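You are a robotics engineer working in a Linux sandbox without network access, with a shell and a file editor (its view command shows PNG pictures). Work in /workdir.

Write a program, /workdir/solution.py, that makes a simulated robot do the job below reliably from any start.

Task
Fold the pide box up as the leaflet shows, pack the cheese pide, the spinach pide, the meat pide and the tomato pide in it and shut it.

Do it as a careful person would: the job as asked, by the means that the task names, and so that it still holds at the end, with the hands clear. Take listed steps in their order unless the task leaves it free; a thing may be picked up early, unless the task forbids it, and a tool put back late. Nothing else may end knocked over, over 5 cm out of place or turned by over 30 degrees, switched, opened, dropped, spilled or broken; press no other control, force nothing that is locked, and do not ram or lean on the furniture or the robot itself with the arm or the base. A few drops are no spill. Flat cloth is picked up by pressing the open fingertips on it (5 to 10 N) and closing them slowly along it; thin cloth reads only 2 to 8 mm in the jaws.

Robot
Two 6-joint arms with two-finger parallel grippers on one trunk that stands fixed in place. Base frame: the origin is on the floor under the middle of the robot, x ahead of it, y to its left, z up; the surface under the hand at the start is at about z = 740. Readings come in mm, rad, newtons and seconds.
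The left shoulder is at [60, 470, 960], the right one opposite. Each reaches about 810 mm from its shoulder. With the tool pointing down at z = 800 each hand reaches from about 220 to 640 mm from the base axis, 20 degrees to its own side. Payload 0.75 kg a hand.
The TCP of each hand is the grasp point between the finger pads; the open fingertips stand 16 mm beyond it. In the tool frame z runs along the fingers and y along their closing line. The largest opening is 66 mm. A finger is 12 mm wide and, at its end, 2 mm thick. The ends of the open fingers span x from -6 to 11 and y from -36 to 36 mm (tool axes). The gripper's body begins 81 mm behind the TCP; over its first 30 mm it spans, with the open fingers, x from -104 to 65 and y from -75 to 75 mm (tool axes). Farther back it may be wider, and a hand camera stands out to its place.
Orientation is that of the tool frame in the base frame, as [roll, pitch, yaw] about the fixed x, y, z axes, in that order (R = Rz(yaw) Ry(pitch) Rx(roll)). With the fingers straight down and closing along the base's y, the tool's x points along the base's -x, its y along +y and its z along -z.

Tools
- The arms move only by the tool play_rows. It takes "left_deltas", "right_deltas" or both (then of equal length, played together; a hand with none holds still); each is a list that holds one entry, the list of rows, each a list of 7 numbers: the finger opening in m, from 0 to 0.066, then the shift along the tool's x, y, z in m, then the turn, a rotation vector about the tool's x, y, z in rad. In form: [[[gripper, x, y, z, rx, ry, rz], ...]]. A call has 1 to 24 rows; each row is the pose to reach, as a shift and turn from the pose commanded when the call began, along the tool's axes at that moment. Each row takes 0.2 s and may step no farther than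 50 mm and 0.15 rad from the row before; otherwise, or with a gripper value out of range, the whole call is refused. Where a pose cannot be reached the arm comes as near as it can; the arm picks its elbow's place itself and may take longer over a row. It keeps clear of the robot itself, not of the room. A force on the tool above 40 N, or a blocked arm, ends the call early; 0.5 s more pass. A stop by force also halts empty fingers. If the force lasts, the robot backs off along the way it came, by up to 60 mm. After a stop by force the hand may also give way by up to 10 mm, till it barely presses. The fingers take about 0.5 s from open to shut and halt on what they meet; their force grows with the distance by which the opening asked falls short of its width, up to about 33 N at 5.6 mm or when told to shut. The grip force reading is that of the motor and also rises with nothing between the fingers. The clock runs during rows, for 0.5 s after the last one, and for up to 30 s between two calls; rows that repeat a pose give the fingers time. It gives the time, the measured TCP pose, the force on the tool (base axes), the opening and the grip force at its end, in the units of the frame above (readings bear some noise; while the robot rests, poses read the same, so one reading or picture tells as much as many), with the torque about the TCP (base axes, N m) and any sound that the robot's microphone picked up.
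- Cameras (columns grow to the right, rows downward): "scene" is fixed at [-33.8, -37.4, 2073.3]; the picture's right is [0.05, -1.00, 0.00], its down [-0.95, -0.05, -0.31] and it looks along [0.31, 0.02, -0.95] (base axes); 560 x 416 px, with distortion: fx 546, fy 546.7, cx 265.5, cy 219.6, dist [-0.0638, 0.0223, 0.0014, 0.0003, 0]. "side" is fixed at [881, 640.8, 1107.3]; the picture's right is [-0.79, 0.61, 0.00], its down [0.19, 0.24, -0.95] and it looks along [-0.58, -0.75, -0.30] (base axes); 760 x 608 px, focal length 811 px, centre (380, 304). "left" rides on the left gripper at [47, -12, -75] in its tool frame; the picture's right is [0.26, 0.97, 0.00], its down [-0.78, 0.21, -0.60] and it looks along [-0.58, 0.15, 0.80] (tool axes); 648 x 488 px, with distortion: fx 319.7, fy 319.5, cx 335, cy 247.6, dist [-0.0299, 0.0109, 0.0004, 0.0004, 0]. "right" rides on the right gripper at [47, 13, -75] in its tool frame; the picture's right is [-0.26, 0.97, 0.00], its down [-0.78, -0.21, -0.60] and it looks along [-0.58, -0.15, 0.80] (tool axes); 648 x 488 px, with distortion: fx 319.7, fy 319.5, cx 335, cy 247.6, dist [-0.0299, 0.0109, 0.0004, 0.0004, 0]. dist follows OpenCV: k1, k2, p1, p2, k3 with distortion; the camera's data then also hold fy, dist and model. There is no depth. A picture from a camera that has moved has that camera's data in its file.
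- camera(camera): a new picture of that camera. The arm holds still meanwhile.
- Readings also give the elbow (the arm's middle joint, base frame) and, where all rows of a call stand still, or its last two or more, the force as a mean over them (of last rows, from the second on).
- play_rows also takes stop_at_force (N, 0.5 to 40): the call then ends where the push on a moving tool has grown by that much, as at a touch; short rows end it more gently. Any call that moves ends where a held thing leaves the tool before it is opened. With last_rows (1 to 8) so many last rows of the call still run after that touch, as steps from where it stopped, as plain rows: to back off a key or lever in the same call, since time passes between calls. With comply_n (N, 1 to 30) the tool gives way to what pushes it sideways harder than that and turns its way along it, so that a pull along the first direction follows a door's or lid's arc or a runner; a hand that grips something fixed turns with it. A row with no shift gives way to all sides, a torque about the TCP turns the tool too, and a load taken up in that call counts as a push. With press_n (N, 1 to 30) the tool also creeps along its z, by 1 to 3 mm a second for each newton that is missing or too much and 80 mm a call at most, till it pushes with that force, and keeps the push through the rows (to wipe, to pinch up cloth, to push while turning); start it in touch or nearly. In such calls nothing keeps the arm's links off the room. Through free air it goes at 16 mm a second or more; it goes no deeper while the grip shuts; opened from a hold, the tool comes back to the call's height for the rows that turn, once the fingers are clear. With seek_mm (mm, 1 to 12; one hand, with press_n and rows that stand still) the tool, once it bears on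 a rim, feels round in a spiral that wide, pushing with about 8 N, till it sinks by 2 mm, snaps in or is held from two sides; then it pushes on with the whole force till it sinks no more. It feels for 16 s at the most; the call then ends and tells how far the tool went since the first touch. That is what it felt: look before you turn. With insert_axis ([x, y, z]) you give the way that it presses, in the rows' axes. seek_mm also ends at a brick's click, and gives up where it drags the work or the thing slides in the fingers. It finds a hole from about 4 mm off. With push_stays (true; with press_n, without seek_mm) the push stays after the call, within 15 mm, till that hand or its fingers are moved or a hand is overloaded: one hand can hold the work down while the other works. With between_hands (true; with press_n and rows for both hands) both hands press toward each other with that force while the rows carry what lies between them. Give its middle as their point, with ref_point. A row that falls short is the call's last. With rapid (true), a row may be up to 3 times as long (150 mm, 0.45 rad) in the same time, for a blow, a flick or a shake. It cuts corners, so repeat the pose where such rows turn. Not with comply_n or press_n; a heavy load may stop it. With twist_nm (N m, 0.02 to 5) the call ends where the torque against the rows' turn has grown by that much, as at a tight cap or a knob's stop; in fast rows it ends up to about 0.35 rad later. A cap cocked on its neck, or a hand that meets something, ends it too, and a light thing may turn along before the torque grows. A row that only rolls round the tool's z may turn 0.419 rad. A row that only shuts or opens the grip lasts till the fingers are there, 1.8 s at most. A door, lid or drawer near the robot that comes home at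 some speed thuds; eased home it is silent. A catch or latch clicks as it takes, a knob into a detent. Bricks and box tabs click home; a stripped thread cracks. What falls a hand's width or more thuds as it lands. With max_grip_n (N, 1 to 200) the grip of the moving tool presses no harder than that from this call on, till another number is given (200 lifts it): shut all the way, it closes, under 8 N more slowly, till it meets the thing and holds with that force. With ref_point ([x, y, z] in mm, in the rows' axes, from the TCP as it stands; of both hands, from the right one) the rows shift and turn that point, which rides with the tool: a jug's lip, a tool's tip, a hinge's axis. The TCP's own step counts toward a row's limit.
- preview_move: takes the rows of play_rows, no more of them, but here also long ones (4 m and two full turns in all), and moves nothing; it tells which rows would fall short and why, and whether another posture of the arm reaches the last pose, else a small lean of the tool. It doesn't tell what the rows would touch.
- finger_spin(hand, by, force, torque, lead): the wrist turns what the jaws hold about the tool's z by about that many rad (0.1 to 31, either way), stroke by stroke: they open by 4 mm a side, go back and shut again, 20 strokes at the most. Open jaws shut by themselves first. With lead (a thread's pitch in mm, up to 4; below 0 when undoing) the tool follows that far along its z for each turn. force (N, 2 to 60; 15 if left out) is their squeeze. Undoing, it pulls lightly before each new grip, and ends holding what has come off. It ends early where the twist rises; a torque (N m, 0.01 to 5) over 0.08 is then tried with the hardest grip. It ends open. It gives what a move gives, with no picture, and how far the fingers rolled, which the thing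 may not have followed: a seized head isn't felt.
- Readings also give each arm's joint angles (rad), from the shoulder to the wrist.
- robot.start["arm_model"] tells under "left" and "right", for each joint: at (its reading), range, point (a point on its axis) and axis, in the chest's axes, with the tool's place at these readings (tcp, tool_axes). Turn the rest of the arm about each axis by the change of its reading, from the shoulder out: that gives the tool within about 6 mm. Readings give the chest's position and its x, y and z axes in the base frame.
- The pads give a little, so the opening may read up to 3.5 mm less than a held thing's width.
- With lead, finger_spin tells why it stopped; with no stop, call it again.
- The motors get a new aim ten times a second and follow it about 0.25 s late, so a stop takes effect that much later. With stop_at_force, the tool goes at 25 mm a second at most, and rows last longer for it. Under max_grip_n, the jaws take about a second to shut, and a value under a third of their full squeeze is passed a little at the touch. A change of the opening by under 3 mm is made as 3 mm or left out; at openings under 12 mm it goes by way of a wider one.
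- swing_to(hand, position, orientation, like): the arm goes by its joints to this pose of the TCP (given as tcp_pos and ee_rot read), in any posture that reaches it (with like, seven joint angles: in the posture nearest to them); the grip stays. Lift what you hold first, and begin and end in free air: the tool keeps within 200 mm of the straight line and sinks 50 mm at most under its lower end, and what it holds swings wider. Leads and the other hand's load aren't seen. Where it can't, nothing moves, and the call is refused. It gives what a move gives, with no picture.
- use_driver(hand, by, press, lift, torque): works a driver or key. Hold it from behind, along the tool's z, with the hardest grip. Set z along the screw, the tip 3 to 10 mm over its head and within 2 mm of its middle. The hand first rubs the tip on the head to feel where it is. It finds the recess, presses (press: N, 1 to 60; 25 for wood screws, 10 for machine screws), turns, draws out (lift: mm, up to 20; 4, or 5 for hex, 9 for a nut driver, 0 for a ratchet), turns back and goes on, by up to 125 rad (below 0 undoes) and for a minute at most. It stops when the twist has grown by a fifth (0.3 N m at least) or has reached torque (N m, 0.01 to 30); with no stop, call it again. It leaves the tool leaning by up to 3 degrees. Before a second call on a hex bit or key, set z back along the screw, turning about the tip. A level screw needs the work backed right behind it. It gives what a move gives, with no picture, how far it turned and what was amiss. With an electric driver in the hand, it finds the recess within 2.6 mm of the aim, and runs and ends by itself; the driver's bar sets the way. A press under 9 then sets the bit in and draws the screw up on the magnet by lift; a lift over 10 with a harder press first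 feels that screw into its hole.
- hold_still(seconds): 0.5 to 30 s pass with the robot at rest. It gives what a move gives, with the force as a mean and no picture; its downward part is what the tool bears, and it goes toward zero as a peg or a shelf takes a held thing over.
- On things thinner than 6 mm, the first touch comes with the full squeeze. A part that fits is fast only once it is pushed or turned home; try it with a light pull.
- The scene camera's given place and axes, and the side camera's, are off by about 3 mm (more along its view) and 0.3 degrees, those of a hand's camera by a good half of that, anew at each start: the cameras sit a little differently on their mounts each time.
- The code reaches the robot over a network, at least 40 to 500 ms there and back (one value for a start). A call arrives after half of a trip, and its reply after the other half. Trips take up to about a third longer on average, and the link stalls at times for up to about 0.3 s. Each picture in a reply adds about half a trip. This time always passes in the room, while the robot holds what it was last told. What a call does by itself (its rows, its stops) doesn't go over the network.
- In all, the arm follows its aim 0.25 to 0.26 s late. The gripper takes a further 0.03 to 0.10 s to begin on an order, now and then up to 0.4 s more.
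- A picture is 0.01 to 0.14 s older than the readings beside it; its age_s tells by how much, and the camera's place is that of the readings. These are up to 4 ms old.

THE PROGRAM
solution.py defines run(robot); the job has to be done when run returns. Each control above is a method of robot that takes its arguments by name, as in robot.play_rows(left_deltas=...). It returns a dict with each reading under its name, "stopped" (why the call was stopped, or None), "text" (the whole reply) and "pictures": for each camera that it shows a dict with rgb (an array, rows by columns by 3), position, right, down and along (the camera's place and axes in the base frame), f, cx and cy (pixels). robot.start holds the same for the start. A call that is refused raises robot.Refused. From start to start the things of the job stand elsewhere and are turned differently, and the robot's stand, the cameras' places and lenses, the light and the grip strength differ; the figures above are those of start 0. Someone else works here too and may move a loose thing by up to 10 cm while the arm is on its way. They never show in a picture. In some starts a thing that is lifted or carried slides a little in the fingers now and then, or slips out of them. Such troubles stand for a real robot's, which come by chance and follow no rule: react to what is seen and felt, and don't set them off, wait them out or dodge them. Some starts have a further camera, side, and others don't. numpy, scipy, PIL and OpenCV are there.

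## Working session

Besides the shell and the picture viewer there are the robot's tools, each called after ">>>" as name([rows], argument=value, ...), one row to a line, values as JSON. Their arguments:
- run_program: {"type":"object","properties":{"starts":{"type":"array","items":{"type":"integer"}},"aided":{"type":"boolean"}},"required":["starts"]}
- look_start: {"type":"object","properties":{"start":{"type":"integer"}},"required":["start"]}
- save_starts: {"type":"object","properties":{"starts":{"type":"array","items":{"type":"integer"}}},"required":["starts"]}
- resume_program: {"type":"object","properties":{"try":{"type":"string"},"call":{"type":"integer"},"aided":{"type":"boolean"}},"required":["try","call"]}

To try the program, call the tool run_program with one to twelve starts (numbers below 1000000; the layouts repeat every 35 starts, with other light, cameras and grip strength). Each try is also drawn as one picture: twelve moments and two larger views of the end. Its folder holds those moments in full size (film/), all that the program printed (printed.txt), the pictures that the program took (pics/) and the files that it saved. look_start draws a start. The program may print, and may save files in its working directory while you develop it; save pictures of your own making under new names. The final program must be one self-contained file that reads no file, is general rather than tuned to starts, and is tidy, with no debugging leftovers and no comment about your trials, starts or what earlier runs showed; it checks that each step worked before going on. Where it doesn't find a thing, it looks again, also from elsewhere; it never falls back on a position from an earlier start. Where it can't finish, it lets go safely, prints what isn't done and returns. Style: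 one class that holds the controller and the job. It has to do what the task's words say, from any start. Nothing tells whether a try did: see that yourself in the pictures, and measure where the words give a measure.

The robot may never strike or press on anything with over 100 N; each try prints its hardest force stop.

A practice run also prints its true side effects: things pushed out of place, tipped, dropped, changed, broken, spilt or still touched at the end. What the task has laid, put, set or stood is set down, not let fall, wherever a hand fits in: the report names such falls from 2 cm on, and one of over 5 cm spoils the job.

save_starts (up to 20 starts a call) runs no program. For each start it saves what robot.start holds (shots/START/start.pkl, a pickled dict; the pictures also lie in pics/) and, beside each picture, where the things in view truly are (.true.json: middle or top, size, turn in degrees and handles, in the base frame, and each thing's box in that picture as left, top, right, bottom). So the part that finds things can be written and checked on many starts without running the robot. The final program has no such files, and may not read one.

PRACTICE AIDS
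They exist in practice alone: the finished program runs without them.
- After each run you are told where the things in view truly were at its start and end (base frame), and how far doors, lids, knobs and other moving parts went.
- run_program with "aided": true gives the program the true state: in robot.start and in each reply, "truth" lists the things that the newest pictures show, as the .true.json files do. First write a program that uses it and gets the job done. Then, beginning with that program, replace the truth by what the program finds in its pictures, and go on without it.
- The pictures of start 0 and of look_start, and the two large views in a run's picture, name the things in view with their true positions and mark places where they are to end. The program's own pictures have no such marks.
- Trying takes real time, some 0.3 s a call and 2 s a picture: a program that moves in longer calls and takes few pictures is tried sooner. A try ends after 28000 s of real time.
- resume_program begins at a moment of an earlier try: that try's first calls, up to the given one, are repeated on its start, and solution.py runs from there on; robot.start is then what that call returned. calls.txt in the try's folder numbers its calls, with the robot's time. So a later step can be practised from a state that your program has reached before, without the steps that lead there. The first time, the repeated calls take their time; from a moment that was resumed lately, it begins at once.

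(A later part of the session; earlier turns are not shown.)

```bash
cd /workdir/dev2; cat arms.py; cat o.sh res.sh
```

```text
from geo import *


class Arms:
    def start_arms(self):
        self.command = {hand: self.read_pose(hand) for hand in HANDS}
        self.aim = {hand: self.joints(hand) for hand in HANDS}
        self.asked = {hand: self.opening(hand) for hand in HANDS}
        self.load, self.trend, self.rubbing = ({hand: np.zeros(6) for hand in HANDS} for _ in range(3))
        self.clicked = False
        self.trim = {hand: np.zeros(12) for hand in HANDS}
        self.trim_doubt = {hand: np.diag((vec(6, 6, 6, 10, 10, 5, 1, 5, 4, 2, 2, 1, 1, 3, 2, 1, 1, 1) / 1000) ** 2)
                           for hand in HANDS}

    def read_pose(self, hand):
        return vec(*self.reply[hand + '_tcp_pos']), Rotation.from_euler('xyz', self.reply[hand + '_ee_rot']).as_matrix()

    def joints(self, hand):
        q = np.array(self.reply[hand + '_joint angles'])[[0, 1, 3, 4, 5, 6]] * JOINT_SIGN[hand]
        return (q + nudged(hand, q, *self.read_pose(hand))) / 2

    def opening(self, hand):
        return self.reply[hand + '_finger_gap']

    def pose(self, hand):
        return forward(hand, self.joints(hand) + self.error(hand))

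    def goal(self, hand):
        return forward(hand, self.aim[hand] + self.error(hand))

    def force(self, hand):
        """The force on the fingers in the box's frame, with the joints' friction taken out."""
        slope = jacobian(hand, self.joints(hand))
        torques = slope.T @ np.r_[self.reply[hand + '_wrist_force'], self.reply[hand + '_torque']] + FRICTION * self.rubbing[hand]
        weight = 1 / (0.4 * FRICTION + 0.1)
        return np.linalg.lstsq(slope[:3].T * weight[:, None], torques * weight, rcond=None)[0] @ self.box_frame()[1]

    def fingertip(self, hand, finger=0):
        """Where a fingertip, or the middle between the two, is in the box's frame."""
        (position, tool), (origin, axes) = self.pose(hand), self.box_frame()
        return (position + tool @ (TIP + vec(0, finger * self.opening(hand) / 2, 0)) - origin) @ axes

    def waypoint(self, tip, tool, opening, finger=0, push=(0, 0, 0)):
        """The pose, opening and load that put a fingertip, or the middle between the two, at a point of the box's frame."""
        origin, axes = self.box_frame()
        tool, force = axes @ tool, axes @ vec(*push)
        arm = tool @ (TIP + vec(0, finger * opening / 2, 0))
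        return origin + axes @ vec(*tip) - arm, tool, opening, np.r_[force, np.cross(arm, force) / 1000]

    def line(self, hand, waypoints, pace=35, spin=7):
        """A path of straight pieces, with at most pace mm and spin degrees to a row."""
        path, last = [], (*self.goal(hand), self.asked[hand], self.load[hand])
        for waypoint in waypoints:
            shift, swing = waypoint[0] - last[0], rotvec(last[1].T @ waypoint[1])
            size = max(np.linalg.norm(shift) / pace, np.degrees(np.linalg.norm(swing)) / spin,
                       np.linalg.norm(waypoint[3] - last[3]) / 6, 0.5)
            for t in steps(0, 1, 1 / size):
                q = inverse(hand, last[0] + t * shift, last[1] @ turn(t * swing)) - self.error(hand)
                path.append((q, last[2] + t * (waypoint[2] - last[2]), last[3] + t * (waypoint[3] - last[3])))
            last = waypoint
        return path

    def arc(self, hand, waypoint):
        """A path through free air that is straight in the joints."""
        first, last = self.aim[hand], inverse(hand, *waypoint[:2]) - self.error(hand)
        size = max(np.linalg.norm(waypoint[0] - self.goal(hand)[0]) / 40, np.abs(last - first).max() / 0.125, 0.5)
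        return [(first + t * (last - first), waypoint[2], NO_LOAD) for t in steps(0, 1, 1 / size)]

    def commands(self, hand, path):
        """The poses to command for a path, allowing for sag, friction and load."""
        poses, self.trend[hand] = [], np.zeros(6)
        for q, opening, load in path:
            give = jacobian(hand, q).T @ load / STIFFNESS
            step = np.clip((q - self.aim[hand]) / 0.0015, -1, 1)
            if step.any() or not self.trend[hand].any():
                self.trend[hand] = step + (1 - np.abs(step)) * np.clip(give / 0.008, -1, 1)
            self.aim[hand], self.asked[hand], self.load[hand] = q, opening, load
            sag, band = slack(hand, q)
            q = q + give - sag - self.trim[hand][:6] + (band + self.trim[hand][6:]) * self.trend[hand]
            self.check(hand, q, opening)  #dev
            if q[2] < STRAIGHTEST:
                q = inverse(hand, *forward(hand, q), STRAIGHTEST)
            poses.append((*forward(hand, np.clip(q, -JOINT_LIMITS, JOINT_LIMITS)), opening))
        return poses

    def play(self, paths, free=False, rest=0, carrying=False, **options):
        """Plays the hands' paths together; free ones touch nothing. False if what was being carried is lost.

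        The robot also stops when card passes out from between the jaws; the paths then go on."""
        length = max(map(len, paths.values())) + rest
        poses = {hand: self.commands(hand, path + path[-1:] * (length - len(path))) for hand, path in paths.items()}
        before = {hand: self.joints(hand) for hand in paths}
        rows, restarts = [{hand: poses[hand][i] for hand in paths} for i in range(length)], 0
        while rows:
            rows = self.within_limits(rows)
            count = -(-len(rows) // -(-len(rows) // 24))
            stopped = self.send(rows[:count], options)
            if stopped and 'left the tool' in stopped and not carrying and restarts < 5:
                count, restarts = int(re.search(r'\d+|$', stopped)[0] or count) - 1, restarts + 1
            elif stopped:
                for hand in paths:
                    self.aim[hand], self.load[hand] = self.joints(hand), NO_LOAD
                self.require(carrying and 'left the tool' in stopped, stopped)
                return False
            rows = rows[count:]
        for hand in paths:
            moved = np.abs(self.joints(hand) - before[hand])
            kept = self.rubbing[hand] * (self.rubbing[hand] * self.trend[hand] > 0)
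            self.rubbing[hand] = np.where(moved > 0.002, self.trend[hand], kept)
            self.log_move(hand, moved, free)  #dev
            if free:
                self.learn(hand, moved)
        return True

    def within_limits(self, targets):
        """Rows that lead through these poses in steps that the robot accepts."""
        rows, last = [], self.command
        for target in targets:
            moves = {hand: (pose[0] - last[hand][0], rotvec(last[hand][1].T @ pose[1])) for hand, pose in target.items()}
            size = max(max(np.linalg.norm(shift) / 49, np.linalg.norm(swing) / 0.147, 0.5) for shift, swing in moves.values())
            rows += [{hand: (last[hand][0] + t * shift, last[hand][1] @ turn(t * swing), target[hand][2])
                      for hand, (shift, swing) in moves.items()} for t in steps(0, 1, 1 / size)]
            last = target
        return rows

    def send(self, rows, options):
        """One call of play_rows. Gives the reason if it ended early."""
        deltas = {}
        for hand in rows[0]:
            position, tool = self.command[hand]
            deltas[hand + '_deltas'] = [[[float(np.clip(row[hand][2], 0, 66)) / 1000, *(row[hand][0] - position) @ tool / 1000,
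                                          *rotvec(tool.T @ row[hand][1])] for row in rows]]
            self.command[hand] = rows[-1][hand][:2]
            spread = np.eye(18)
            spread[:3, 3:6] = np.cross(np.eye(3), self.command[hand][0] - position).T / 1000
            self.trim_doubt[hand] = spread @ self.trim_doubt[hand] @ spread.T
        self.hear(self.robot.play_rows(**deltas, **options))
        stopped = self.reply['stopped']
        if stopped or 'out of reach' in self.reply['text']:
            self.note('   RESET', stopped or self.reply['text'][:300])  #dev
            for hand in HANDS if stopped else rows[0]:
                self.command[hand] = self.read_pose(hand)
                self.trim_doubt[hand][:6, :6] += LOST_COMMAND / 25
            for hand in set(HANDS) - set(rows[0]):
                if stopped and self.load[hand].any():
                    self.play({hand: [(self.aim[hand], self.asked[hand], self.load[hand])]})
        return stopped

    def hear(self, reply):
        self.reply = reply
        self.clicked = self.clicked or 'click' in reply['text']
        self.log_call()  #dev

    def learn(self, hand, moved):
        """Corrects the record of the commanded pose, and the sag and friction, from where a free move ended."""
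        q, doubt = self.joints(hand), self.trim_doubt[hand]
        miss = q - self.aim[hand]
        doubt[6:12, 6:12] += np.diag(vec(0.5, 2, 2, 0.5, 1, 0.5) / 1000) ** 2 * min(1, moved[:3].max() / 0.3)
        slope = np.c_[np.linalg.pinv(jacobian(hand, q), 0.01), np.eye(6), -np.diag(self.trend[hand])]
        sliding = (moved > 0.004) & (np.abs(self.trend[hand]) > 0.99)
        noise = np.diag(np.where(sliding, vec(1.5, 1.5, 2, 3, 2.5, 3), vec(4, 15, 10, 5, 6, 5)) / 1000) ** 2
        idle = vec(0, 0, 0, 1, 0, -np.cos(q[4])) * 0.004 / (np.sin(q[4]) ** 2 + 0.02)
        noise += np.outer(idle, idle)
        if miss @ np.linalg.solve(slope @ doubt @ slope.T + noise, miss) > 30:
            doubt[:6, :6] += LOST_COMMAND
            self.note('   lost command', hand, miss * 1000)  #dev
        gain = doubt @ slope.T @ np.linalg.inv(slope @ doubt @ slope.T + noise)
        change, (position, tool) = gain @ miss, self.command[hand]
        self.trim_doubt[hand] = doubt - gain @ slope @ doubt
        self.command[hand] = position + change[:3] * 1000, turn(change[3:6]) @ tool
        self.trim[hand] = self.trim[hand] + change[6:]

    def move(self, hand, waypoints, pace=35, spin=7, **options):
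        return self.play({hand: self.line(hand, waypoints, pace, spin)}, **options)

    def wait(self, seconds):
        self.hear(self.robot.hold_still(seconds=seconds))

    def wait_until(self, condition, seconds):
        for _ in range(seconds // 3):
            if not condition():
                self.wait(3)

    def fly(self, hand, waypoint):
        return self.play({hand: self.arc(hand, waypoint)}, free=True)

    def settle(self, hand, waypoint):
        """Goes to a waypoint through free air, and once more if the hand is not quite there."""
        self.move(hand, [waypoint], 15, free=True)
        for _ in range(2):
            self.note('      settle', hand, self.pose(hand)[0] - waypoint[0])  #dev
            if np.linalg.norm(self.pose(hand)[0] - waypoint[0]) < 1.3:
                break
            self.aim[hand] = self.joints(hand)
            self.move(hand, [waypoint], free=True)

    def withdrawal(self, hand, height, opening=None):
        """A path that takes the load off a hand and then raises it."""
        position, tool = self.goal(hand)
        if self.load[hand].any():
            position = self.pose(hand)[0]
        rises = [(rise, self.asked[hand]) for rise in (0, min(12, height), min(24, height))]
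        return self.line(hand, [(position + rise * UP, tool, opening, NO_LOAD)
                                for rise, opening in rises + [(height, self.asked[hand] if opening is None else opening)]])

    def lift(self, hand, height, opening=None):
        self.play({hand: self.withdrawal(hand, height, opening)}, free=height > 30)
#!/bin/bash
# o.sh START [pattern] [width]: the last run's log
d=$(ls -d /workdir/runs/*_start$1 | tail -1); echo $d; grep -E "${2:-.}" $d/out.txt | sed "s/  */ /g; s/\[ /[/g; s/'//g; s/; the commanded pose is now the measured one//; s/np.int64//g" | sed -E 's/FW(89|90) WT[0-9]+ IW[0-9]+ //g; s/ (ns|fs|nfe|ffe)(89|90|91)//g' | cut -c1-${3:-190}
#!/bin/bash
# res.sh TRY MARK FIRST [LAST]
cat > /workdir/solution.py <<EOT
import sys; sys.path.insert(0,'/workdir/dev2')
from dev import *
def run(robot):
    a=Dev(robot,resume=('$1','$2'))
    try: a.go('$3','$4')
    finally: a.dump()
EOT
grep "MARK $2" /workdir/runs/$1*/out.txt
```

```bash
cd /workdir/dev2; ./o.sh 33 | tail -60
```

```text
[292 588s] 3.5
[293 590s] lifted left tip [183. 168.5 84.6] err [0.1 0.2 0.4] rot [0. -0.1 -0.1] F [-0.6 0.2 -0.6] gap 35.0
[294 590s] peek left [337.3 -13.7 0.1] BW40 FLAP55 nw93 fbe88 fw93 
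[294 590s] {name: cheese pide, centre: [523.0, 159.0, 831.0], size: [124.0, 42.0, 22.0], yaw: -88.0, tilt: 1, foot_top_z: [819.0, 842.0]}
[295 591s] CHECK left reach 0.62 line [25, 34, 893, 837, 812]
[296 593s] lost command left [-0.2 -141.5 293.7 -2.6 -133. 54.7]
[296 593s] CHECK left reach 0.64 line [25, 34, 893, 838, 812]
[297 594s] RESET time_s: 593.8
left_tcp_pos: [497.9, 12.5, 859.9]
left_ee_rot: [-2.963, 0.386, 1.693]
left_wrist_force: [-3.2, 1.6, -0.3]
left_torque: [-0.04, -0.03, 0.03]
left_finger_gap: 35.0
left_grasp_force: 3.4
left_joint angles: [0.686, 1.201, 0.0, 0.272, 0.393, 1.517, -0.789]
left_elbow: [293.1, 279.1, 1013.1
[297 594s] lost command left [183.4 410.2 -887.6 25.4 475.2 -1.5]
[298 594s] swept [0. 0. 0.]
[299 599s] lost command left [-209.2 -195.3 435.5 55.2 -259. -229.4]
[300 601s] set down left tip [14.5 -30.8 17.9] err [-15.3 -33.9 7.7] rot [2.5 0.8 -0.5] F [-2.3 3.3 -0.7] gap 33.8
[301 601s] true cheese [10.9 -16.8 28. ] yaw -8 tilt 12 box [342.4 -27.5 6. ]
[303 608s] lost command left [-560.4 403.5 414.3 -242.6 -787.3 -282.6]
[305 611s] swept [21. 45. 15.]
[305 611s] see scene BAD 246/65 box [352.9 26.1 15. ] err [-0. 0.9 0.1] FW91 WT85 IW90 BW37 LID3 FLAP60 nfe87 nbe76 nw88 ffe86 fbe95 fw87 | true LID-3 FLAP43 nbe85 nw93 fw93
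[306 611s] see right BAD 0/193 tip [-69.8 -1.2 151.6] moved [0. 0. 0.] box [336.8 -14.5 -0.1] err [-16.1 -39.7 -15.1] BW38 LID2 FLAP60 nfe87 nbe76 nw88 ffe87 fbe95 fw87 | true LID-3 FLAP43 n
[306 611s] SETBACK pack the cheese pide the tray does not show
[306 611s] CHECK left stand 8 line [25, 40, 62]
[311 627s] lost command left [-132.3 329.9 -149. -176.9 -151.2 27.7]
[312 627s] swept [18. 45. 13.5]
[312 627s] see scene BAD 247/64 box [351.2 28. 14.1] err [0.2 -2.1 -0.4] BW37 LID3 FLAP60 nfe87 nbe76 nw88 ffe86 fbe95 fw87 | true BW23 LID-3 FLAP43 nbe85 nw93 fbe88 fw93
[313 627s] MARK setback 313 313
[314 631s] lost command left [62.8 22.3 -37.8 -50.6 -16.1 95.4]
[315 631s] swept [18. 45. 13.5]
[315 631s] see scene BAD 246/65 box [351.3 28. 14.2] err [0.2 -2. -0.3] FW91 WT85 IW90 BW37 LID3 FLAP60 nfe87 nbe75 nw88 ffe86 fbe95 fw87 | true BW23 LID-3 FLAP43 nw93 fw93
[317 636s] swept [18. 45. 13.5]
[317 636s] see scene BAD 250/66 box [351.2 28. 14.1] err [0.2 -2. -0.4] BW37 LID3 FLAP60 nfe87 nbe76 nw88 ffe86 fbe95 fw87 | true BW23 FLAP43 nbe85
[318 636s] see right BAD 0/188 tip [-68.2 -0.6 151. ] moved [0. 0. 0.] box [336.8 -14.5 -0.1] err [-14.2 -44.5 -14.7] BW38 LID2 FLAP60 nfe87 nbe76 nw88 ffe87 fbe95 fw87 | true BW23 FLAP43 nb
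[318 636s] SETBACK pack the cheese pide the tray does not show
[324 646s] swept [18. 45. 13.5]
[324 646s] see scene BAD 249/67 box [351.2 27.9 14.1] err [0.1 -2. -0.4] FW91 WT85 IW90 BW37 LID3 FLAP60 nfe87 nbe76 nw88 ffe86 fbe95 fw87 | true FW89 WT87 BW23 LID-3 FLAP43 nw93 fbe88 fw93
[325 646s] MARK setback 325 325
[327 649s] swept [18. 45. 13.5]
[327 649s] see scene BAD 251/65 box [351.2 28. 14.1] err [0.1 -2. -0.4] BW37 LID3 FLAP60 nfe87 nbe76 nw88 ffe86 fbe95 fw87 | true FW89 WT87 BW23 LID-3 FLAP43 nw93 fbe88 fw93
[329 654s] swept [18. 45. 13.5]
[329 654s] see scene BAD 249/64 box [351.2 28. 14.1] err [0.2 -2.1 -0.4] BW37 LID3 FLAP60 nfe87 nbe76 nw88 ffe86 fbe95 fw87 | true BW23 FLAP43 nbe85
[330 654s] see right BAD 0/176 tip [-68.8 2. 149. ] moved [0. 0. 0.] box [336.8 -14.5 -0.1] err [-14.2 -44.5 -14.7] BW38 LID2 FLAP60 nfe87 nbe76 nw88 ffe87 fbe95 fw87 | true BW23 FLAP43 nbe8
[330 654s] SETBACK pack the cheese pide the tray does not show
[336 664s] swept [18. 45. 13.5]
[336 664s] see scene BAD 250/63 box [351.3 28. 14.1] err [0.2 -2. -0.4] BW37 LID3 FLAP60 nfe87 nbe76 nw88 ffe86 fbe95 fw87 | true FW89 WT87 BW23 LID-3 FLAP43 nw93 fbe88 fw93
[337 664s] MARK setback 337 337
[339 667s] swept [18. 45. 13.5]
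[339 667s] see scene BAD 251/65 box [351.1 28. 14.1] err [-0. -2. -0.4] FW91 WT85 IW90 BW37 LID3 FLAP60 nfe87 nbe76 nw88 ffe86 fbe95 fw87 | true FW89 WT87 BW23 LID-3 FLAP43 nw93 fbe88 fw93
[341 673s] swept [18. 45. 13.5]
[341 673s] see scene BAD 246/66 box [351.2 28. 14.1] err [0.2 -2.1 -0.4] BW37 LID3 FLAP60 nfe87 nbe76 nw88 ffe86 fbe95 fw87 | true BW23 FLAP43 nbe85
[342 673s] see right BAD 0/189 tip [-70.2 -1. 150.6] moved [0. 0. 0.] box [336.8 -14.5 -0.1] err [-14.2 -44.5 -14.7] BW38 LID2 FLAP60 nfe87 nbe76 nw88 ffe87 fbe95 fw87 | true BW23 FLAP43 nbe
[342 673s] SETBACK pack the cheese pide the tray does not show
[348 682s] swept [18. 45. 13.5]
[348 682s] see scene BAD 251/64 box [351.2 28. 14. ] err [0. -2. -0.5] BW37 LID3 FLAP60 nfe87 nbe76 nw88 ffe86 fbe95 fw87 | true FW89 WT87 BW23 LID-3 FLAP43 nw93 fbe88 fw93
[349 682s] MARK setback 349 349
[349 682s] MARK end 349
```

```bash
cd /workdir/dev2; ./o.sh 33 | tail -85 | head -30; d=$(ls -d /workdir/runs/*_start33 | tail -1); ls $d | head -30; sed -n 290,304p $d/calls.txt | cut -c1-300; cat dev.py
```

```text
[272 557s] judge [(124), (-71)]
[272 557s] see left ok 106/1 tip [-1.5 239.2 236.5] moved [-0.2 -2.7 0. ] box [336.3 -13.1 -0.3] err [-1.2 0.1 -0.5] BW38 LID2 FLAP60 nfe87 nbe76 nw87 ffe87 fbe95 fw87 | true BW40 FLAP55 nbe
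[273 557s] see scene ok 333/4 box [336.8 -14.7 -0.1] err [-0.6 -1.6 -0.3] BW38 LID2 FLAP60 nfe87 nbe76 nw88 ffe87 fbe95 fw87 | true BW40 FLAP55 nbe92 fbe88
[275 561s] see right ok 31/0 tip [-5.2 -2.2 93.1] moved [-0.5 -1.3 0. ] box [336.8 -14.5 -0.1] err [-0.3 -0.8 -0.3] BW38 LID2 FLAP60 nfe87 nbe76 nw88 ffe87 fbe95 fw87 | true BW40 FLAP55 nbe9
[275 561s] MARK fold the flap 275
[277 564s] swept [0. 0. 0.]
[279 569s] swept [0. 0. 0.]
[280 569s] see right ok 120/0 tip [-68.6 1.5 149.2] moved [-0.3 -0.1 -0. ] box [336.8 -14.5 -0.1] err [-0.2 -0.7 -0.2] BW38 LID2 FLAP60 nfe87 nbe76 nw88 ffe87 fbe95 fw87 | true BW40 nbe92 nw
[280 569s] pide cheese right 0.08 floor 743 [330.8 41.5 -9. ] in box [-6.1 56. -8.9] err [-191.2 -116.5 -10. ] ([752.0, 774.0], 0)
[280 569s] pide spinach right 0.08 floor 743 [330.8 41.5 -9. ] in box [-6.1 56. -8.9] err [-187.2 37.5 -5. ] ([752.0, 773.0], 0)
[280 569s] pide meat right 0.08 floor 743 [330.8 41.5 -9. ] in box [-6.1 56. -8.9] err [-183.2 191.5 -9. ] ([752.0, 773.0], 0)
[280 569s] pide tomato right 0.08 floor 743 [330.8 41.5 -9. ] in box [-6.1 56. -8.9] err [-179.2 345.5 -4. ] ([752.0, 773.0], 0)
[282 575s] pide cheese scene 0.83 floor 752 [519. 154. 1.] in box [181.8 168.9 1.1] err [-3. -4. 0.] ([752.0, 774.0], 0)
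[282 575s] bare 0.23076923076923078
[282 575s] grip left 20.0 0.0 104.64590968384617
[282 575s] grip left 20.0 0.0 104.64590968384617
[284 578s] pide cheese left 0.91 floor 752 [520. 155. 1.] in box [182.8 169.9 1.1] err [-2. -3. 0.] ([752.0, 774.0], 0)
[284 578s] grip left 20.0 0.0 104.01359201476703
[286 580s] pide cheese left 0.91 floor 752 [520. 156.3 1. ] in box [182.8 171.2 1.1] err [-2. -1.7 0. ] ([752.0, 774.0], 0)
[286 580s] grip left 20.0 0.0 104.17498271838468
[288 581s] pide cheese left 0.87 floor 752 [520. 155.8 1. ] in box [182.8 170.7 1.1] err [-2. -2.2 0. ] ([752.0, 774.0], 0)
[290 584s] high 1.4218589832236148
[291 585s] high -0.8360103645514982
[291 585s] at pide left tip [184.1 168.2 19.1] err [1.2 -0.1 -0.9] rot [-0.2 -0.2 -0.2] F [0. -0.3 0.1] gap 54.9
[292 588s] has pide left tip [184.2 168.6 16.9] err [1.3 0.3 -1.4] rot [-0.1 -0.2 -0.1] F [0.1 0.6 1.9] gap 35.0
[292 588s] 3.5
[293 590s] lifted left tip [183. 168.5 84.6] err [0.1 0.2 0.4] rot [0. -0.1 -0.1] F [-0.6 0.2 -0.6] gap 35.0
[294 590s] peek left [337.3 -13.7 0.1] BW40 FLAP55 nw93 fbe88 fw93 
[294 590s] {name: cheese pide, centre: [523.0, 159.0, 831.0], size: [124.0, 42.0, 22.0], yaw: -88.0, tilt: 1, foot_top_z: [819.0, 842.0]}
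[295 591s] CHECK left reach 0.62 line [25, 34, 893, 837, 812]
calls.txt
film
film.png
fit_001_scene.jpg
fit_014_left.jpg
fit_014_right.jpg
fit_017_left.jpg
fit_018_right.jpg
fit_022_scene.jpg
fit_023_left.jpg
fit_024_right.jpg
fit_026_scene.jpg
fit_027_left.jpg
fit_028_right.jpg
fit_035_right.jpg
fit_037_right.jpg
fit_048_right.jpg
fit_060_right.jpg
fit_061_left.jpg
fit_064_left.jpg
fit_065_right.jpg
fit_069_scene.jpg
fit_070_left.jpg
fit_071_right.jpg
fit_073_scene.jpg
fit_074_left.jpg
fit_075_right.jpg
fit_082_right.jpg
fit_084_right.jpg
fit_093_right.jpg
290 583.9 s play_rows
291 584.8 s play_rows
292 587.7 s play_rows
293 589.8 s play_rows
294 590.0 s camera
295 590.9 s play_rows
296 592.8 s play_rows
297 593.8 s play_rows
298 594.0 s camera
299 599.0 s play_rows
300 601.3 s play_rows
301 601.5 s camera
302 604.7 s play_rows
303 608.2 s play_rows
304 611.4 s play_rows
"""Development harness: logging, marks, dry runs."""
import glob, pickle, copy, time, os, traceback
from geo import *
from arms import Arms
from eyes import Eyes
from job import Job
np.set_printoptions(precision=1,suppress=True,linewidth=220)
TRUE={n:'pide box '+n.replace('near','left').replace('far','right').replace('wing','lid wing').replace('flap','lid flap') for n in CREASES}
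SHORT={n:''.join(w[0] for w in n.split()) for n in CREASES}|{'front wall':'FW','wall top':'WT','inner wall':'IW','back wall':'BW','lid':'LID','flap':'FLAP'}
def true_box(seen):
    folds={n:seen[t]['now'] for n,t in TRUE.items() if t in seen}
    P=[(spot(n,folds,*(PANELS[n][3].min(0)+PANELS[n][3].max(0))/2)[:2],seen[t]['centre'][:2]) for n,t in TRUE.items() if t in seen and (PANELS[n][0]=='base' or PANELS[n][0] in folds) and 'wing' not in n and 'inner' not in n]
    if 'pide box' in seen: P.append(((0,0),seen['pide box']['centre'][:2]))
    if len(P)<4: return (vec(*seen['pide box']['centre'][:2],seen['pide box']['yaw']) if 'pide box' in seen else None),folds
    A,B=(np.array(x,float) for x in zip(*P)); H=(A-A.mean(0)).T@(B-B.mean(0)); y=np.degrees(np.arctan2(H[0,1]-H[1,0],H[0,0]+H[1,1]))
    return vec(*(B.mean(0)-about('z',y)[:2,:2]@A.mean(0)),y),folds
class Dev(Job,Arms,Eyes):
    KEEP=('robot','out','marks','pics','debug','moves','way_back')
    def __init__(s,robot,resume=None):
        s.out=open('out.txt','w',buffering=1); s.marks={}; s.pics=[]; s.moves=[]; s.n=0; s.seen={}; s.flags={}; s.robot=robot
        if resume:
            found=[m for f in glob.glob(f'/workdir/runs/{resume[0]}*/marks.pkl') for k,m in pickle.load(open(f,'rb')).items() if k.startswith(resume[1])]
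            s.__dict__.update(min(found,key=lambda m:sum(np.abs(vec(*m['reply'][h+'_tcp_pos'])-robot.start[h+'_tcp_pos']).sum() for h in HANDS)+abs(m['reply']['time_s']-robot.start['time_s'])/100))
            s.way_back=None; s.__dict__.setdefault('holding',None); s.__dict__.setdefault('creasing',())
        else: Job.__init__(s,robot)
    def note(s,*a): print(f'[{s.n} {s.reply["time_s"]:.0f}s]',*a,file=s.out)
    def log_call(s):
        s.n+=1; r=s.reply
        extra=[l for l in r['text'].split('\n') if not l.split(':')[0] in r and 'allow a turn' not in l and 'stops so far' not in l]
        extra+=[f'{k}: {v}' for k,v in r.items() if 'sound' in k or 'heard' in k or 'click' in str(v)[:80]]
        if extra or r['stopped']: s.note('   !!',r['stopped'],extra)
    def log_picture(s,camera,reply):
        s.n+=1; s.seen={t['name']:t for t in (reply.get('truth') or [])}
        s.pics.append(dict(camera=camera,n=s.n,picture={k:v for k,v in reply['pictures'][camera].items() if k!='rgb'},seen=s.seen,vars=s.snapshot()))
    def log_move(s,h,moved,free):
        s.moves.append(dict(n=s.n,hand=h,aim=s.aim[h].copy(),q=s.joints(h),trend=s.trend[h].copy(),trim=s.trim[h].copy(),moved=moved,free=free,load=s.load[h].copy(),cmd=inverse(h,*s.command[h]),wrench=np.r_[s.reply[h+'_wrist_force'],s.reply[h+'_torque']]))
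    SKIP=()
    def brief(s,f): return ' '.join(f'{SHORT[n]}{a:.0f}' for n,a in f.items() if abs(a)>1.5 and SHORT[n] not in s.SKIP)
    def truth(s):
        box,folds=true_box(s.seen); return box,s.brief(folds)
    def log_fit(s,p,state,doubt,found,missed,good):
        box,folds=s.truth(); c=p['camera']; d=''
        if c in HANDS:
            def rel(st): P,R=forward(c,p['joints']+s.error(c,st)); o,B=s.box_frame(st); return B.T@(P+R@TIP-o)
            d=f'tip {rel(state)} moved {rel(state)-rel(s.state)}'
        s.note('  see',c,'ok' if good else 'BAD',f'{found.sum()}/{missed.sum()}',d,'box',state[BOX],'' if box is None else f'err {state[BOX]-box}',s.brief(s.folds(state)),'| true',folds)
        px,f,m,_=s.debug; im=p['rgb'].copy()
        for u,ff,mm in zip(px,f,m): cv2.circle(im,tuple(np.rint(u).astype(int)),2,(0,0,255) if ff else (255,0,0) if mm else (255,255,0),-1)
        cv2.imwrite(f'fit_{s.n:03d}_{c}.jpg',im[:,:,::-1])
    def peek(s,camera='scene'):
        s.log_picture(camera,s.robot.camera(camera=camera)); b=s.seen.get('pide box'); s.note('  peek',camera,*s.truth(),b and b['tilt'] or '')
    def probe(s,camera):
        keep=copy.deepcopy((s.state,s.doubt,s.seen_from)); s.loosen(3,1); s.look(camera); s.state,s.doubt,s.seen_from=keep
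    def log_pide(s,p,kind,likeness,place,floor):
        t=s.seen.get(kind+' pide'); e=''
        if t: e=place-vec(*t['centre'][:2],t['yaw']-90); e[2]=(e[2]+90)%180-90
        s.note('  pide',kind,p['camera'],f'{likeness:.2f} floor {floor:.0f}',place,'in box',s.in_tray(place),'err',e,t and (t['foot_top_z'],t['tilt']))
    def pides(s,camera='scene'):
        s.log_picture(camera,s.robot.camera(camera=camera)); b,_=true_box(s.seen)
        for k in FILLINGS:
            t=s.seen.get(k+' pide')
            if t and b is not None and abs(t['centre'][0]-b[0])<130: s.note('   true',k,(vec(*t['centre'])-(*b[:2],TABLE))@about('z',b[2]),'yaw',round((t['yaw']-b[2])%180-90),'tilt',t['tilt'],'box',b)
    def status(s,h,f=0,tag=''):
        (p,R),(g,G),B=s.pose(h),s.goal(h),s.box_frame()[1]
        s.note(tag,h,'tip',s.fingertip(h,f),'err',(p-g)@B,'rot',np.degrees(rotvec(R@G.T))@B,'F',s.force(h),'gap',s.opening(h))
    def check(s,h,q,g):
        a=s.aim[h]; bad=[]
        if min(q[2],a[2])<.72: bad.append(f'reach {q[2]:.2f}')
        if abs(a[3])>2.8 or abs(a[5])>2.9 or not .25<a[4]<2.1 or a[1]>1.2: bad.append(f'joints {np.round(a,2).tolist()}')
        P,R=s.goal(h)
        G=np.array([[x*(1-t)+X*t,y*(g/2+2+20*t),16-62*t] for t in np.linspace(0,1,8) for x,X in ((-1,-27),(10,21)) for y in (-1,1)]+[[x,y,z] for x in (-104,-55) for y in (-22,22) for z in (-98,-135)]+[[x,y,z] for x in (45,65) for y in (-24,24) for z in (-76,-95)]+[[x,y,z] for x in (-30,14) for y in (-max(52,42+g/2),max(52,42+g/2)) for z in (-70,-105)]+[[5,y*(g/2+40),-45] for y in (-1,1)])@R.T+P
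        d=np.hypot(np.clip(G[:,0]-178,0,None),np.clip(G[:,2]-838,0,None)).min()
        if d<10: bad.append(f'stand {d:.0f}')
        if G[32:,2].min()<752: bad.append(f'table {G[32:,2].min()-740:.0f}')
        def balls(k):
            P,R=s.goal(k); return [(P+R@c,r) for c,r in gripper_balls(s.asked[k])]+[(P-R[:,2]*z,r) for z,r in ((115,38),(150,45),(200,52))]
        d=min(np.linalg.norm(c-C)-r-R for c,r in balls('left') for C,R in balls('right'))
        if d<15: bad.append(f'hands {d:.0f}')
        for b in bad:
            k=(s.n,h,b.split()[0])
            if k not in s.flags: s.flags[k]=b; s.note('   CHECK',h,b,'line',[f.lineno for f in traceback.extract_stack() if f.filename.endswith('job.py')])
    def snapshot(s): return copy.deepcopy({k:v for k,v in s.__dict__.items() if k not in s.KEEP and k!='reply'}|{'reply':{k:v for k,v in s.reply.items() if k!='pictures'}})
    def mark(s,name='end'): s.marks[name]=s.snapshot(); s.note('MARK',name,s.n)
    def dump(s):
        s.mark(); pickle.dump(s.moves,open('moves.pkl','wb')); pickle.dump(s.pics,open('pics.pkl','wb')); pickle.dump(s.marks,open('marks.pkl','wb'))
    def go(s,first,last=None):
        plan=s.plan(); names=[p[0] for p in plan]; i=[first in n for n in names].index(True); k=[last in n for n in names].index(True)+1 if last else None
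        s.plan=lambda:plan[i:k]; s.KEEP+=('plan',); s.work()
```

```bash
cd /workdir/dev2; ./o.sh 45 | grep -n "MARK fold the flap"; ./o.sh 45 | sed -n '/MARK fold the flap/,$p' | head -62
```

```text
189:[277 626s] MARK fold the flap 277
[277 626s] MARK fold the flap 277
[279 630s] swept [0. 0. 0.]
[281 636s] swept [0. 0. 0.]
[282 636s] see right ok 114/0 tip [-68.5 0.7 150. ] moved [0.6 0.5 0.4] box [337.2 -14.7 -0. ] err [-7.2 5.1 0.8] BW37 FLAP61 nbe86 nw91 fs93 ffe87 fbe93 fw93 | true BW37 nbe91 nw93 fbe89
[282 636s] pide cheese right 0.07 floor 743 [333.2 41.3 -7. ] in box [-4. 56. -7.] err [-195.8 -228.7 -7. ] ([752.0, 774.0], 0)
[282 636s] pide spinach right 0.07 floor 743 [333.2 41.3 -7. ] in box [-4. 56. -7.] err [-188.8 -75.7 -2. ] ([752.0, 773.0], 0)
[282 636s] pide meat right 0.07 floor 743 [333.2 41.3 -7. ] in box [-4. 56. -7.] err [-181.8 78.3 -6. ] ([752.0, 773.0], 0)
[282 636s] pide tomato right 0.07 floor 743 [333.2 41.3 -7. ] in box [-4. 56. -7.] err [-174.8 232.3 -1. ] ([752.0, 773.0], 0)
[284 642s] pide cheese scene 0.47 floor 752 [514. 273. 2.] in box [176.5 287.8 2. ] err [-15. 3. 2.] ([752.0, 774.0], 0)
[284 642s] bare 0.19230769230769232
[284 642s] grip left 20.0 0.0 136.8312768929139
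[284 642s] grip left 20.0 0.0 136.8312768929139
[286 647s] pide cheese left 0.90 floor 752 [515. 276. 1.] in box [177.5 290.8 1. ] err [-14. 6. 1.] ([752.0, 774.0], 0)
[286 647s] grip left 20.0 0.0 135.54741410636996
[287 648s] lost command left [0.9 6.8 -12.3 1.4 8.4 -3.2]
[288 648s] pide cheese left 0.87 floor 752 [515. 276.8 1. ] in box [177.6 291.6 1. ] err [-14. 6.8 1. ] ([752.0, 774.0], 0)
[288 648s] grip left 20.0 0.0 135.63805412841236
[290 650s] pide cheese left 0.86 floor 752 [515.1 275.5 1. ] in box [177.6 290.3 1. ] err [-13.9 5.5 1. ] ([752.0, 774.0], 0)
[292 654s] high -0.2011617311665077
[292 654s] at pide left tip [176.5 287.4 19.8] err [-1.1 -0.5 -1.7] rot [-0. 0.1 -0.1] F [2.2 -0.5 -0. ] gap 55.3
[293 657s] has pide left tip [176.7 287.7 17.8] err [-1. -0.2 -1.9] rot [0.1 0.1 -0.1] F [-2.1 1.4 0.3] gap 34.9
[293 657s] 3.9
[294 660s] lifted left tip [177.4 288.8 84.6] err [-0.2 0.8 0.3] rot [0.2 0. 0.1] F [-0.8 1.1 -1.3] gap 34.9
[295 660s] peek left [344.1 -19.6 -0.9] BW37 FLAP56 nbe91 nw93 fbe89 fw94 
[295 660s] {name: cheese pide, centre: [528.0, 271.0, 829.0], size: [124.0, 42.0, 22.0], yaw: -90.0, tilt: 1, foot_top_z: [818.0, 840.0]}
[296 661s] CHECK left reach 0.61 line [25, 34, 893, 837, 812]
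[296 661s] CHECK left joints [-0.64, 1.21, 0.31, -0.47, 1.47, 0.98] line [25, 34, 893, 837, 812]
[297 664s] lost command left [-4.1 -167.4 347.5 -4.6 -152.7 77.5]
[297 664s] CHECK left reach 0.61 line [25, 34, 893, 838, 812]
[298 666s] RESET time_s: 665.5
left_tcp_pos: [511.7, 3.2, 934.0]
left_ee_rot: [-3.108, 0.557, 1.517]
left_wrist_force: [-8.9, 7.3, 5.0]
left_torque: [-0.04, -0.07, 0.05]
left_finger_gap: 34.9
left_grasp_force: 4.2
left_joint angles: [0.661, 1.103, 0.0, 0.26, 0.471, 1.477, -0.944]
left_elbow: [292.1, 288.9, 1042.0]
l
[298 666s] lost command left [193.3 305.3 -873.9 25.9 468.1 4.9]
[299 666s] swept [0. 0. 0.]
[300 672s] lost command left [-204.3 -90.1 253.2 48.4 -133.7 -281. ]
[301 674s] set down left tip [20.3 -23.6 25. ] err [-9.5 -26.1 14.9] rot [0.7 0.5 0.2] F [-0.3 0.1 -0.6] gap 34.6
[302 674s] true cheese [22.2 -15.7 32. ] yaw 3 tilt 19 box [345.9 -23.2 -0.2]
[304 682s] lost command left [-464. 391.8 474.5 -384.2 -832.5 -4.2]
[306 685s] swept [9. 78. 13.5]
[306 685s] see scene BAD 233/97 box [343.8 57.4 15.4] err [-7.5 5. 1. ] BW37 FLAP61 nfe88 nbe86 nw91 fs93 ffe86 fbe93 fw93 | true LID-5 FLAP40 nbe90 nw93 fw93
[307 685s] see right BAD 0/168 tip [-69.1 1.4 147.4] moved [0. 0. 0.] box [337.2 -14.7 -0. ] err [-14. -67.7 -14.5] BW37 FLAP61 nbe86 nw91 fs93 ffe87 fbe93 fw93 | true BW11 LID-5 FLAP40 nbe9
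[307 685s] SETBACK pack the cheese pide the tray does not show
[307 685s] CHECK left stand 9 line [25, 40, 62]
[312 701s] lost command left [-80. 302.9 -92.8 -275.3 -140.8 179.7]
[312 701s] lost command right [8.4 8.5 0.7 0.3 -3.8 14.3]
[313 701s] swept [6. 75. 12.]
[313 701s] see scene BAD 228/90 box [343.7 57.4 15.3] err [-7.7 4.3 0.9] BW37 FLAP61 nfe88 nbe86 nw91 fs93 ffe86 fbe93 fw93 | true BW11 LID-3 FLAP43 nbe90 nw93 fbe89 fw93
[314 701s] MARK setback 314 314
[315 705s] lost command left [33.2 23.6 -23. -64.7 -6.8 71.2]
[316 705s] swept [9. 78. 13.5]
[316 705s] see scene BAD 230/89 box [343.7 57.4 15.3] err [-7.5 4.3 0.9] BW37 FLAP61 nfe88 nbe86 nw91 fs93 ffe86 fbe93 fw93 | true FW89 WT87 BW11 LID-3 FLAP43 nbe90 nw93 fbe89 fw93
[318 711s] swept [6. 75. 12.]
[318 711s] see scene BAD 229/96 box [343.7 57.4 15.3] err [-7.6 4.4 0.9] BW37 FLAP61 nfe88 nbe86 nw91 fs93 ffe86 fbe93 fw93 | true BW11 FLAP43 nbe90 fbe89
[319 711s] see right BAD 4/166 tip [-78.4 -1.7 151.6] moved [-6.1 0.5 -0.1] box [343.2 -14.6 0.4] err [-8.1 -67.7 -14. ] BW37 FLAP61 nbe86 nw91 fs93 ffe87 fbe93 fw93 | true BW11 FLAP43 nbe90
[319 711s] SETBACK pack the cheese pide the tray does not show
```

```bash
cd /workdir/runs; for d in 082_*; do echo $d; grep -E "CHECK .* reach|lost command|RESET" $d/out.txt | sed 's/  */ /g' | cut -c1-130 | head -14; done; grep -n "STRAIGHTEST" /workdir/dev2/geo.py; sed -n '/^def inverse/,/^def [a-z]*(/p' /workdir/dev2/geo.py
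```

```text
082_start23
[277 532s] RESET time_s: 531.8
[277 532s] lost command left [ 34.5 -50.1 -1.2 60.6 53.8 -62.4]
[278 533s] RESET time_s: 533.2
[283 546s] lost command right [-12.8 -12.7 5. 2.9 9.5 -14.8]
[293 565s] RESET time_s: 565.4
[293 565s] lost command left [ 29.3 -63.2 3.4 84. 46.9 -91.7]
[294 567s] RESET time_s: 566.9
[299 579s] lost command right [13.9 -1.4 1.5 -2.4 -0.9 9.1]
[309 599s] RESET time_s: 598.8
[309 599s] lost command left [ 23.5 -51.4 -2.3 58.2 46.7 -67.9]
[310 600s] RESET time_s: 600.3
[325 633s] RESET time_s: 632.7
[325 633s] lost command left [ 13.6 -23.1 -7.7 40.6 27.5 -72.2]
[329 646s] RESET stopped in row 4 (left hand): the held thing left the tool; the commanded pose is now the measured one
082_start27
[136 287s] RESET stopped in row 6 (right hand): the held thing left the tool; the commanded pose is now the measured one
[174 402s] lost command left [ -3.1 8.4 -20.9 2.1 -8.8 -0.2]
[182 420s] lost command left [ 3.9 -10.1 20.9 5.6 -1.6 8.3]
[200 440s] lost command right [ 0.3 9.1 -17.2 -13.1 7.5 12.9]
[211 468s] RESET stopped in row 4 (right hand): the held thing left the tool; the commanded pose is now the measured one
[264 606s] lost command right [-2.2 7.6 -9.8 -9.5 9.4 5. ]
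[314 716s] CHECK left reach 0.68 line [25, 34, 525, 559, 516]
[340 783s] lost command left [ -2.3 -15.1 -2.7 -7.8 -0. 6.9]
[357 820s] lost command left [-14. 0.8 6.6 3.4 -1.9 -18.2]
[389 886s] lost command right [ 1.4 -7. 13. -1.2 -8.4 1.2]
[400 913s] lost command right [ -4.5 12. -12.4 0.8 -1.3 -7. ]
[404 919s] lost command left [ -1.2 7.5 -18.8 -1.4 18.3 -6.1]
[427 967s] lost command right [ -0.8 -3.2 20.7 -2.7 -21.7 -1.1]
[446 1005s] CHECK left reach 0.72 line [25, 34, 893, 804, 788, 773]
082_start28
[133 248s] RESET stopped in row 5 (right hand): the held thing left the tool; the commanded pose is now the measured one
[177 350s] lost command left [ 2.1 -2.6 10.3 -0.9 -12.8 9.6]
[221 446s] lost command left [ 8.7 -5. 14.1 -14.1 0.8 15.7]
[228 465s] CHECK left reach 0.72 line [25, 34, 525, 559, 516]
[243 498s] lost command left [ 8. -7.5 -1.3 13.2 7.7 -0.4]
[254 523s] lost command left [ -7.4 -18.1 4.2 -14.2 -5.9 -1.5]
[269 551s] lost command right [ 1.2 5. -15.9 -8.8 8.4 9.5]
[282 573s] lost command left [ -1.2 6.8 -15.2 6.2 11.8 -8. ]
[287 581s] lost command left [ -0.3 -10.6 21.9 -1.2 -15.7 4.4]
[305 616s] lost command right [ 0.5 -16.8 18.7 -3.8 -8.5 0.4]
[306 618s] lost command right [ -1.6 14.1 -16.2 1.3 3.6 -5. ]
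[318 641s] lost command left [ -2.2 8.1 -15.3 -0.1 12.6 -4.7]
[360 714s] CHECK right reach 0.72 line [25, 34, 893, 806, 773]
[361 714s] CHECK right reach 0.72 line [25, 34, 893, 806, 773]
082_start31
[174 319s] lost command left [ 0.7 -8.2 10.7 -0.4 -6.6 2.4]
[239 461s] RESET time_s: 461.2
[239 461s] lost command left [ 14.2 -36.9 -0.8 44.4 24.9 -35.5]
[248 484s] lost command left [-37.6 52. 16.9 -50.6 -33.5 58.7]
[250 486s] lost command left [ -0.6 -17.8 -4.1 6.5 -3.9 -19.9]
[287 548s] lost command left [-0.8 -8.2 22.9 -1. -8.9 0.5]
[302 579s] lost command right [ 0.1 -8.9 13.6 1.7 -10.3 0.4]
[303 580s] lost command right [ 1. 9.5 -17.8 -3.8 11.1 -2.4]
[317 602s] lost command right [ -2. -7.5 19.8 -0.6 -12.1 0.4]
[321 610s] lost command right [ 0.5 11.9 -27.6 -0.3 20.4 0.4]
[330 629s] lost command right [-12.6 6. -8.3 7. -3.4 -16.6]
[344 646s] lost command left [ -0.8 7.4 -13.7 4.5 11.3 -1.7]
[345 648s] lost command left [ 0.7 -10.4 26.5 -0.5 -16. 0.4]
[360 679s] lost command right [ 0.6 6.7 -14.6 -3.9 6.5 2.1]
082_start33
[138 252s] RESET stopped in row 6 (right hand): the held thing left the tool; the commanded pose is now the measured one
[233 473s] CHECK left reach 0.68 line [25, 34, 525, 559, 516]
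[295 591s] CHECK left reach 0.62 line [25, 34, 893, 837, 812]
[296 593s] lost command left [ -0.2 -141.5 293.7 -2.6 -133. 54.7]
[296 593s] CHECK left reach 0.64 line [25, 34, 893, 838, 812]
[297 594s] RESET time_s: 593.8
[297 594s] lost command left [ 183.4 410.2 -887.6 25.4 475.2 -1.5]
[299 599s] lost command left [-209.2 -195.3 435.5 55.2 -259. -229.4]
[303 608s] lost command left [-560.4 403.5 414.3 -242.6 -787.3 -282.6]
[311 627s] lost command left [-132.3 329.9 -149. -176.9 -151.2 27.7]
[314 631s] lost command left [ 62.8 22.3 -37.8 -50.6 -16.1 95.4]
082_start37
[33 47s] RESET time_s: 47.3
[57 104s] RESET time_s: 103.5
[57 104s] lost command left [ -1.2 142.2 21.7 -207.2 -159.2 220.6]
[60 106s] lost command left [ -6.4 21.7 -133. 81.1 221.5 -76.3]
[163 282s] lost command left [ 0.6 18.1 4.6 0.3 0.5 -7.3]
[164 284s] RESET stopped in row 6 (left hand): the force on the tool passed its limit at 46 N (the readings are from after the sto
[169 290s] RESET stopped in row 4 (left hand): the force on the tool passed its limit at 47 N (the readings are from after the sto
[203 339s] RESET stopped in row 6 (right hand): the held thing left the tool; the commanded pose is now the measured one
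[214 352s] RESET time_s: 352.4
[214 352s] lost command left [ 51. -162.4 332.9 -71.4 153.3 132.3]
[215 353s] RESET time_s: 353.2
[241 437s] RESET time_s: 437.2
[241 437s] lost command left [ -1.5 174.2 -33.4 -122.2 108.3 148. ]
[246 446s] lost command left [ -61.9 48.9 -222.3 29.7 219.6 -34.1]
082_start39
[135 242s] RESET stopped in row 6 (right hand): the held thing left the tool; the commanded pose is now the measured one
[136 243s] RESET stopped in row 1 (right hand): the held thing left the tool; the commanded pose is now the measured one
[227 433s] CHECK left reach 0.72 line [25, 34, 525, 559, 516]
[253 490s] RESET stopped in row 3 (left hand): the force on the tool passed its limit at 40 N (the readings are from after the sto
[268 515s] RESET stopped in row 4 (left hand): the force on the tool passed its limit at 43 N (the readings are from after the sto
[283 542s] lost command left [ 5.1 -21.4 -4.8 24.3 -1.8 -16.8]
[289 555s] lost command left [ -4.3 10.2 12. -5.9 -7.4 -11.8]
[298 571s] lost command left [ 2.5 -17.6 -5.4 23.6 -4.8 -12.2]
082_start45
[89 168s] RESET stopped in row 5 (right hand): the held thing left the tool; the commanded pose is now the measured one
[121 244s] RESET stopped in row 2 (right hand): the held thing left the tool; the commanded pose is now the measured one
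[139 286s] RESET stopped in row 6 (right hand): the held thing left the tool; the commanded pose is now the measured one
[235 530s] CHECK left reach 0.69 line [25, 34, 525, 559, 516]
[287 648s] lost command left [ 0.9 6.8 -12.3 1.4 8.4 -3.2]
[296 661s] CHECK left reach 0.61 line [25, 34, 893, 837, 812]
[297 664s] lost command left [ -4.1 -167.4 347.5 -4.6 -152.7 77.5]
[297 664s] CHECK left reach 0.61 line [25, 34, 893, 838, 812]
[298 666s] RESET time_s: 665.5
[298 666s] lost command left [ 193.3 305.3 -873.9 25.9 468.1 4.9]
[300 672s] lost command left [-204.3 -90.1 253.2 48.4 -133.7 -281. ]
[304 682s] lost command left [-464. 391.8 474.5 -384.2 -832.5 -4.2]
[312 701s] lost command left [ -80. 302.9 -92.8 -275.3 -140.8 179.7]
[312 701s] lost command right [ 8.4 8.5 0.7 0.3 -3.8 14.3]
082_start51
[140 237s] RESET stopped in row 6 (right hand): the held thing left the tool; the commanded pose is now the measured one
[172 303s] lost command right [ -1.6 6.3 -14.6 -5.5 8.8 8.5]
[204 380s] lost command left [ 7.9 -7.3 3.6 -13.8 -0.5 14.5]
[215 396s] lost command left [ -9.8 -1.5 -5.2 19.5 -0.1 -23.9]
[228 426s] lost command left [ 5.8 -11.1 18.3 -15. -3. 15.8]
[230 428s] lost command left [ -1.3 11.6 -13.2 10.2 5.3 -10. ]
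[235 444s] CHECK left reach 0.71 line [25, 34, 525, 559, 516]
[250 475s] RESET time_s: 475.4
[250 475s] lost command left [ 30.7 -60.9 -6.6 63. 62.8 -44. ]
[251 477s] RESET time_s: 476.7
[266 506s] RESET time_s: 506.3
[266 506s] lost command left [ 35.2 -64.4 -9.3 88.7 65.1 -70.4]
[267 507s] RESET time_s: 507.1
[273 519s] lost command right [ -9.2 4.8 -9.5 5. 7.8 -13.5]
082_start52
[106 210s] lost command left [ -0.4 5.1 -12.8 9.7 8. -9.9]
[220 454s] lost command left [ 6.7 -7.5 19.9 -15.2 -6.3 20.3]
[222 456s] lost command left [ -1.1 6.9 -17.8 13.4 18.5 -14.5]
[227 473s] CHECK left reach 0.69 line [25, 34, 525, 559, 516]
[242 505s] lost command left [ 1.1 -1.4 2.5 -3.5 -4.4 -113.7]
[243 506s] RESET time_s: 506.3
[258 540s] lost command left [ -1.8 -5.5 -1.5 25.7 5.2 -142. ]
[259 541s] RESET time_s: 540.9
[264 554s] lost command right [ -7.5 -10.3 7.3 4.7 -1.7 -7.3]
[274 575s] lost command left [ -1.7 -2.5 -1.8 9.8 -1. -113.5]
[275 576s] RESET time_s: 576.3
[291 612s] lost command left [ 0.9 -7. -3.1 22.2 3.7 -115.8]
[292 613s] RESET time_s: 612.8
082_start61
[44 66s] RESET stopped in row 3 (right hand): the held thing left the tool; the commanded pose is now the measured one
[102 192s] lost command left [ 1. 3.9 -15.3 4.3 9.5 -5.8]
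[135 250s] RESET stopped in row 6 (right hand): the held thing left the tool; the commanded pose is now the measured one
[157 285s] lost command left [ 13. 4.2 -11. -6.1 17.1 11.5]
[222 435s] CHECK left reach 0.71 line [25, 34, 525, 559, 516]
[285 556s] lost command left [-0.2 -9.7 20.8 2.8 -6.9 -0.2]
[296 578s] lost command right [ 0.2 9. -20.1 -4.1 9.3 2.8]
[307 597s] lost command left [ -6.9 -14.6 14.2 -5. -6.1 -6.6]
[315 613s] lost command right [-10.7 8.5 0.9 5.5 -12. -14.8]
[331 639s] lost command left [ 0. 12.8 -23.6 1.9 14.6 -8.3]
[349 674s] lost command right [ -0.7 4.6 -16. -3.9 11.6 -0. ]
[353 681s] lost command right [-23.9 1.9 7.6 6.6 -10. -27.7]
[355 686s] lost command right [ 1.8 20.4 -34.8 0.7 23.8 4.8]
[358 692s] lost command right [-22.3 -4.8 5. 9.3 -11.2 -28.6]
082_start64
[15 34s] lost command right [ 4.9 7.3 -11.5 -2.1 10.6 14.5]
[36 61s] lost command left [ 4.1 9.6 -21.5 30.1 9.9 -21.1]
[38 64s] lost command right [-12.5 0.3 -0.1 18.9 -1.2 -17.2]
[63 129s] lost command left [ 2.1 -15.1 10.8 4.8 3. -8.2]
[139 281s] RESET stopped in row 6 (right hand): the held thing left the tool; the commanded pose is now the measured one
[165 328s] lost command right [ -3.5 -5.5 13.8 0.2 -10.1 4.1]
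[168 336s] lost command left [ -4. 11.6 -18.7 1.8 9.1 -5.6]
[179 370s] lost command left [ 5.9 -3. 11.2 2.9 -5.3 7.7]
[186 397s] lost command left [-12.9 10.9 1.1 -11.7 -5.7 5.3]
[194 410s] lost command left [ 12.5 -7.6 1.8 -15.8 -1.1 18.3]
[221 467s] lost command left [10.4 -4.8 3.5 -4.9 6.9 7.6]
[228 487s] CHECK left reach 0.71 line [25, 34, 525, 559, 516]
[255 552s] lost command left [ -8.5 -24.9 -1.8 7. -7.4 -14.3]
[261 566s] lost command left [10.3 18.9 7.7 -0.7 -3.7 13.4]
66:STRAIGHTEST, JOINT_LIMITS = 0.62, vec(3.02, 1.21, 3.05, 3.02, 2.18, 3.02)
def inverse(hand, position, tool, straightest=0.0):
    """Joint angles for a tool pose, or for the nearest one that does not straighten the elbow too far."""
    wrist = position - tool[:, 2] * WRIST - SHOULDER[hand]
    upper, crook = np.linalg.norm(UPPER_ARM), np.arctan2(UPPER_ARM[0], UPPER_ARM[2])
    bend = np.arccos(np.clip((wrist @ wrist - upper ** 2 - FOREARM ** 2) / (2 * upper * FOREARM), -1, 1))
    bend, waist = max(bend, straightest - crook), np.arctan2(wrist[1], wrist[0])
    lift = (np.arctan2(np.hypot(*wrist[:2]), wrist[2]) - crook
            - np.arctan2(FOREARM * np.sin(bend), upper + FOREARM * np.cos(bend)))
    rest = (turn([0, 0, waist]) @ turn([0, lift + bend + crook, 0])).T @ tool
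    return vec(waist, lift, bend + crook, np.arctan2(rest[1, 2], rest[0, 2]),
               np.arccos(np.clip(rest[2, 2], -1, 1)), (np.arctan2(rest[2, 1], -rest[2, 0]) + 2.9) % (2 * np.pi) - 2.9)


def jacobian(hand, q):
```

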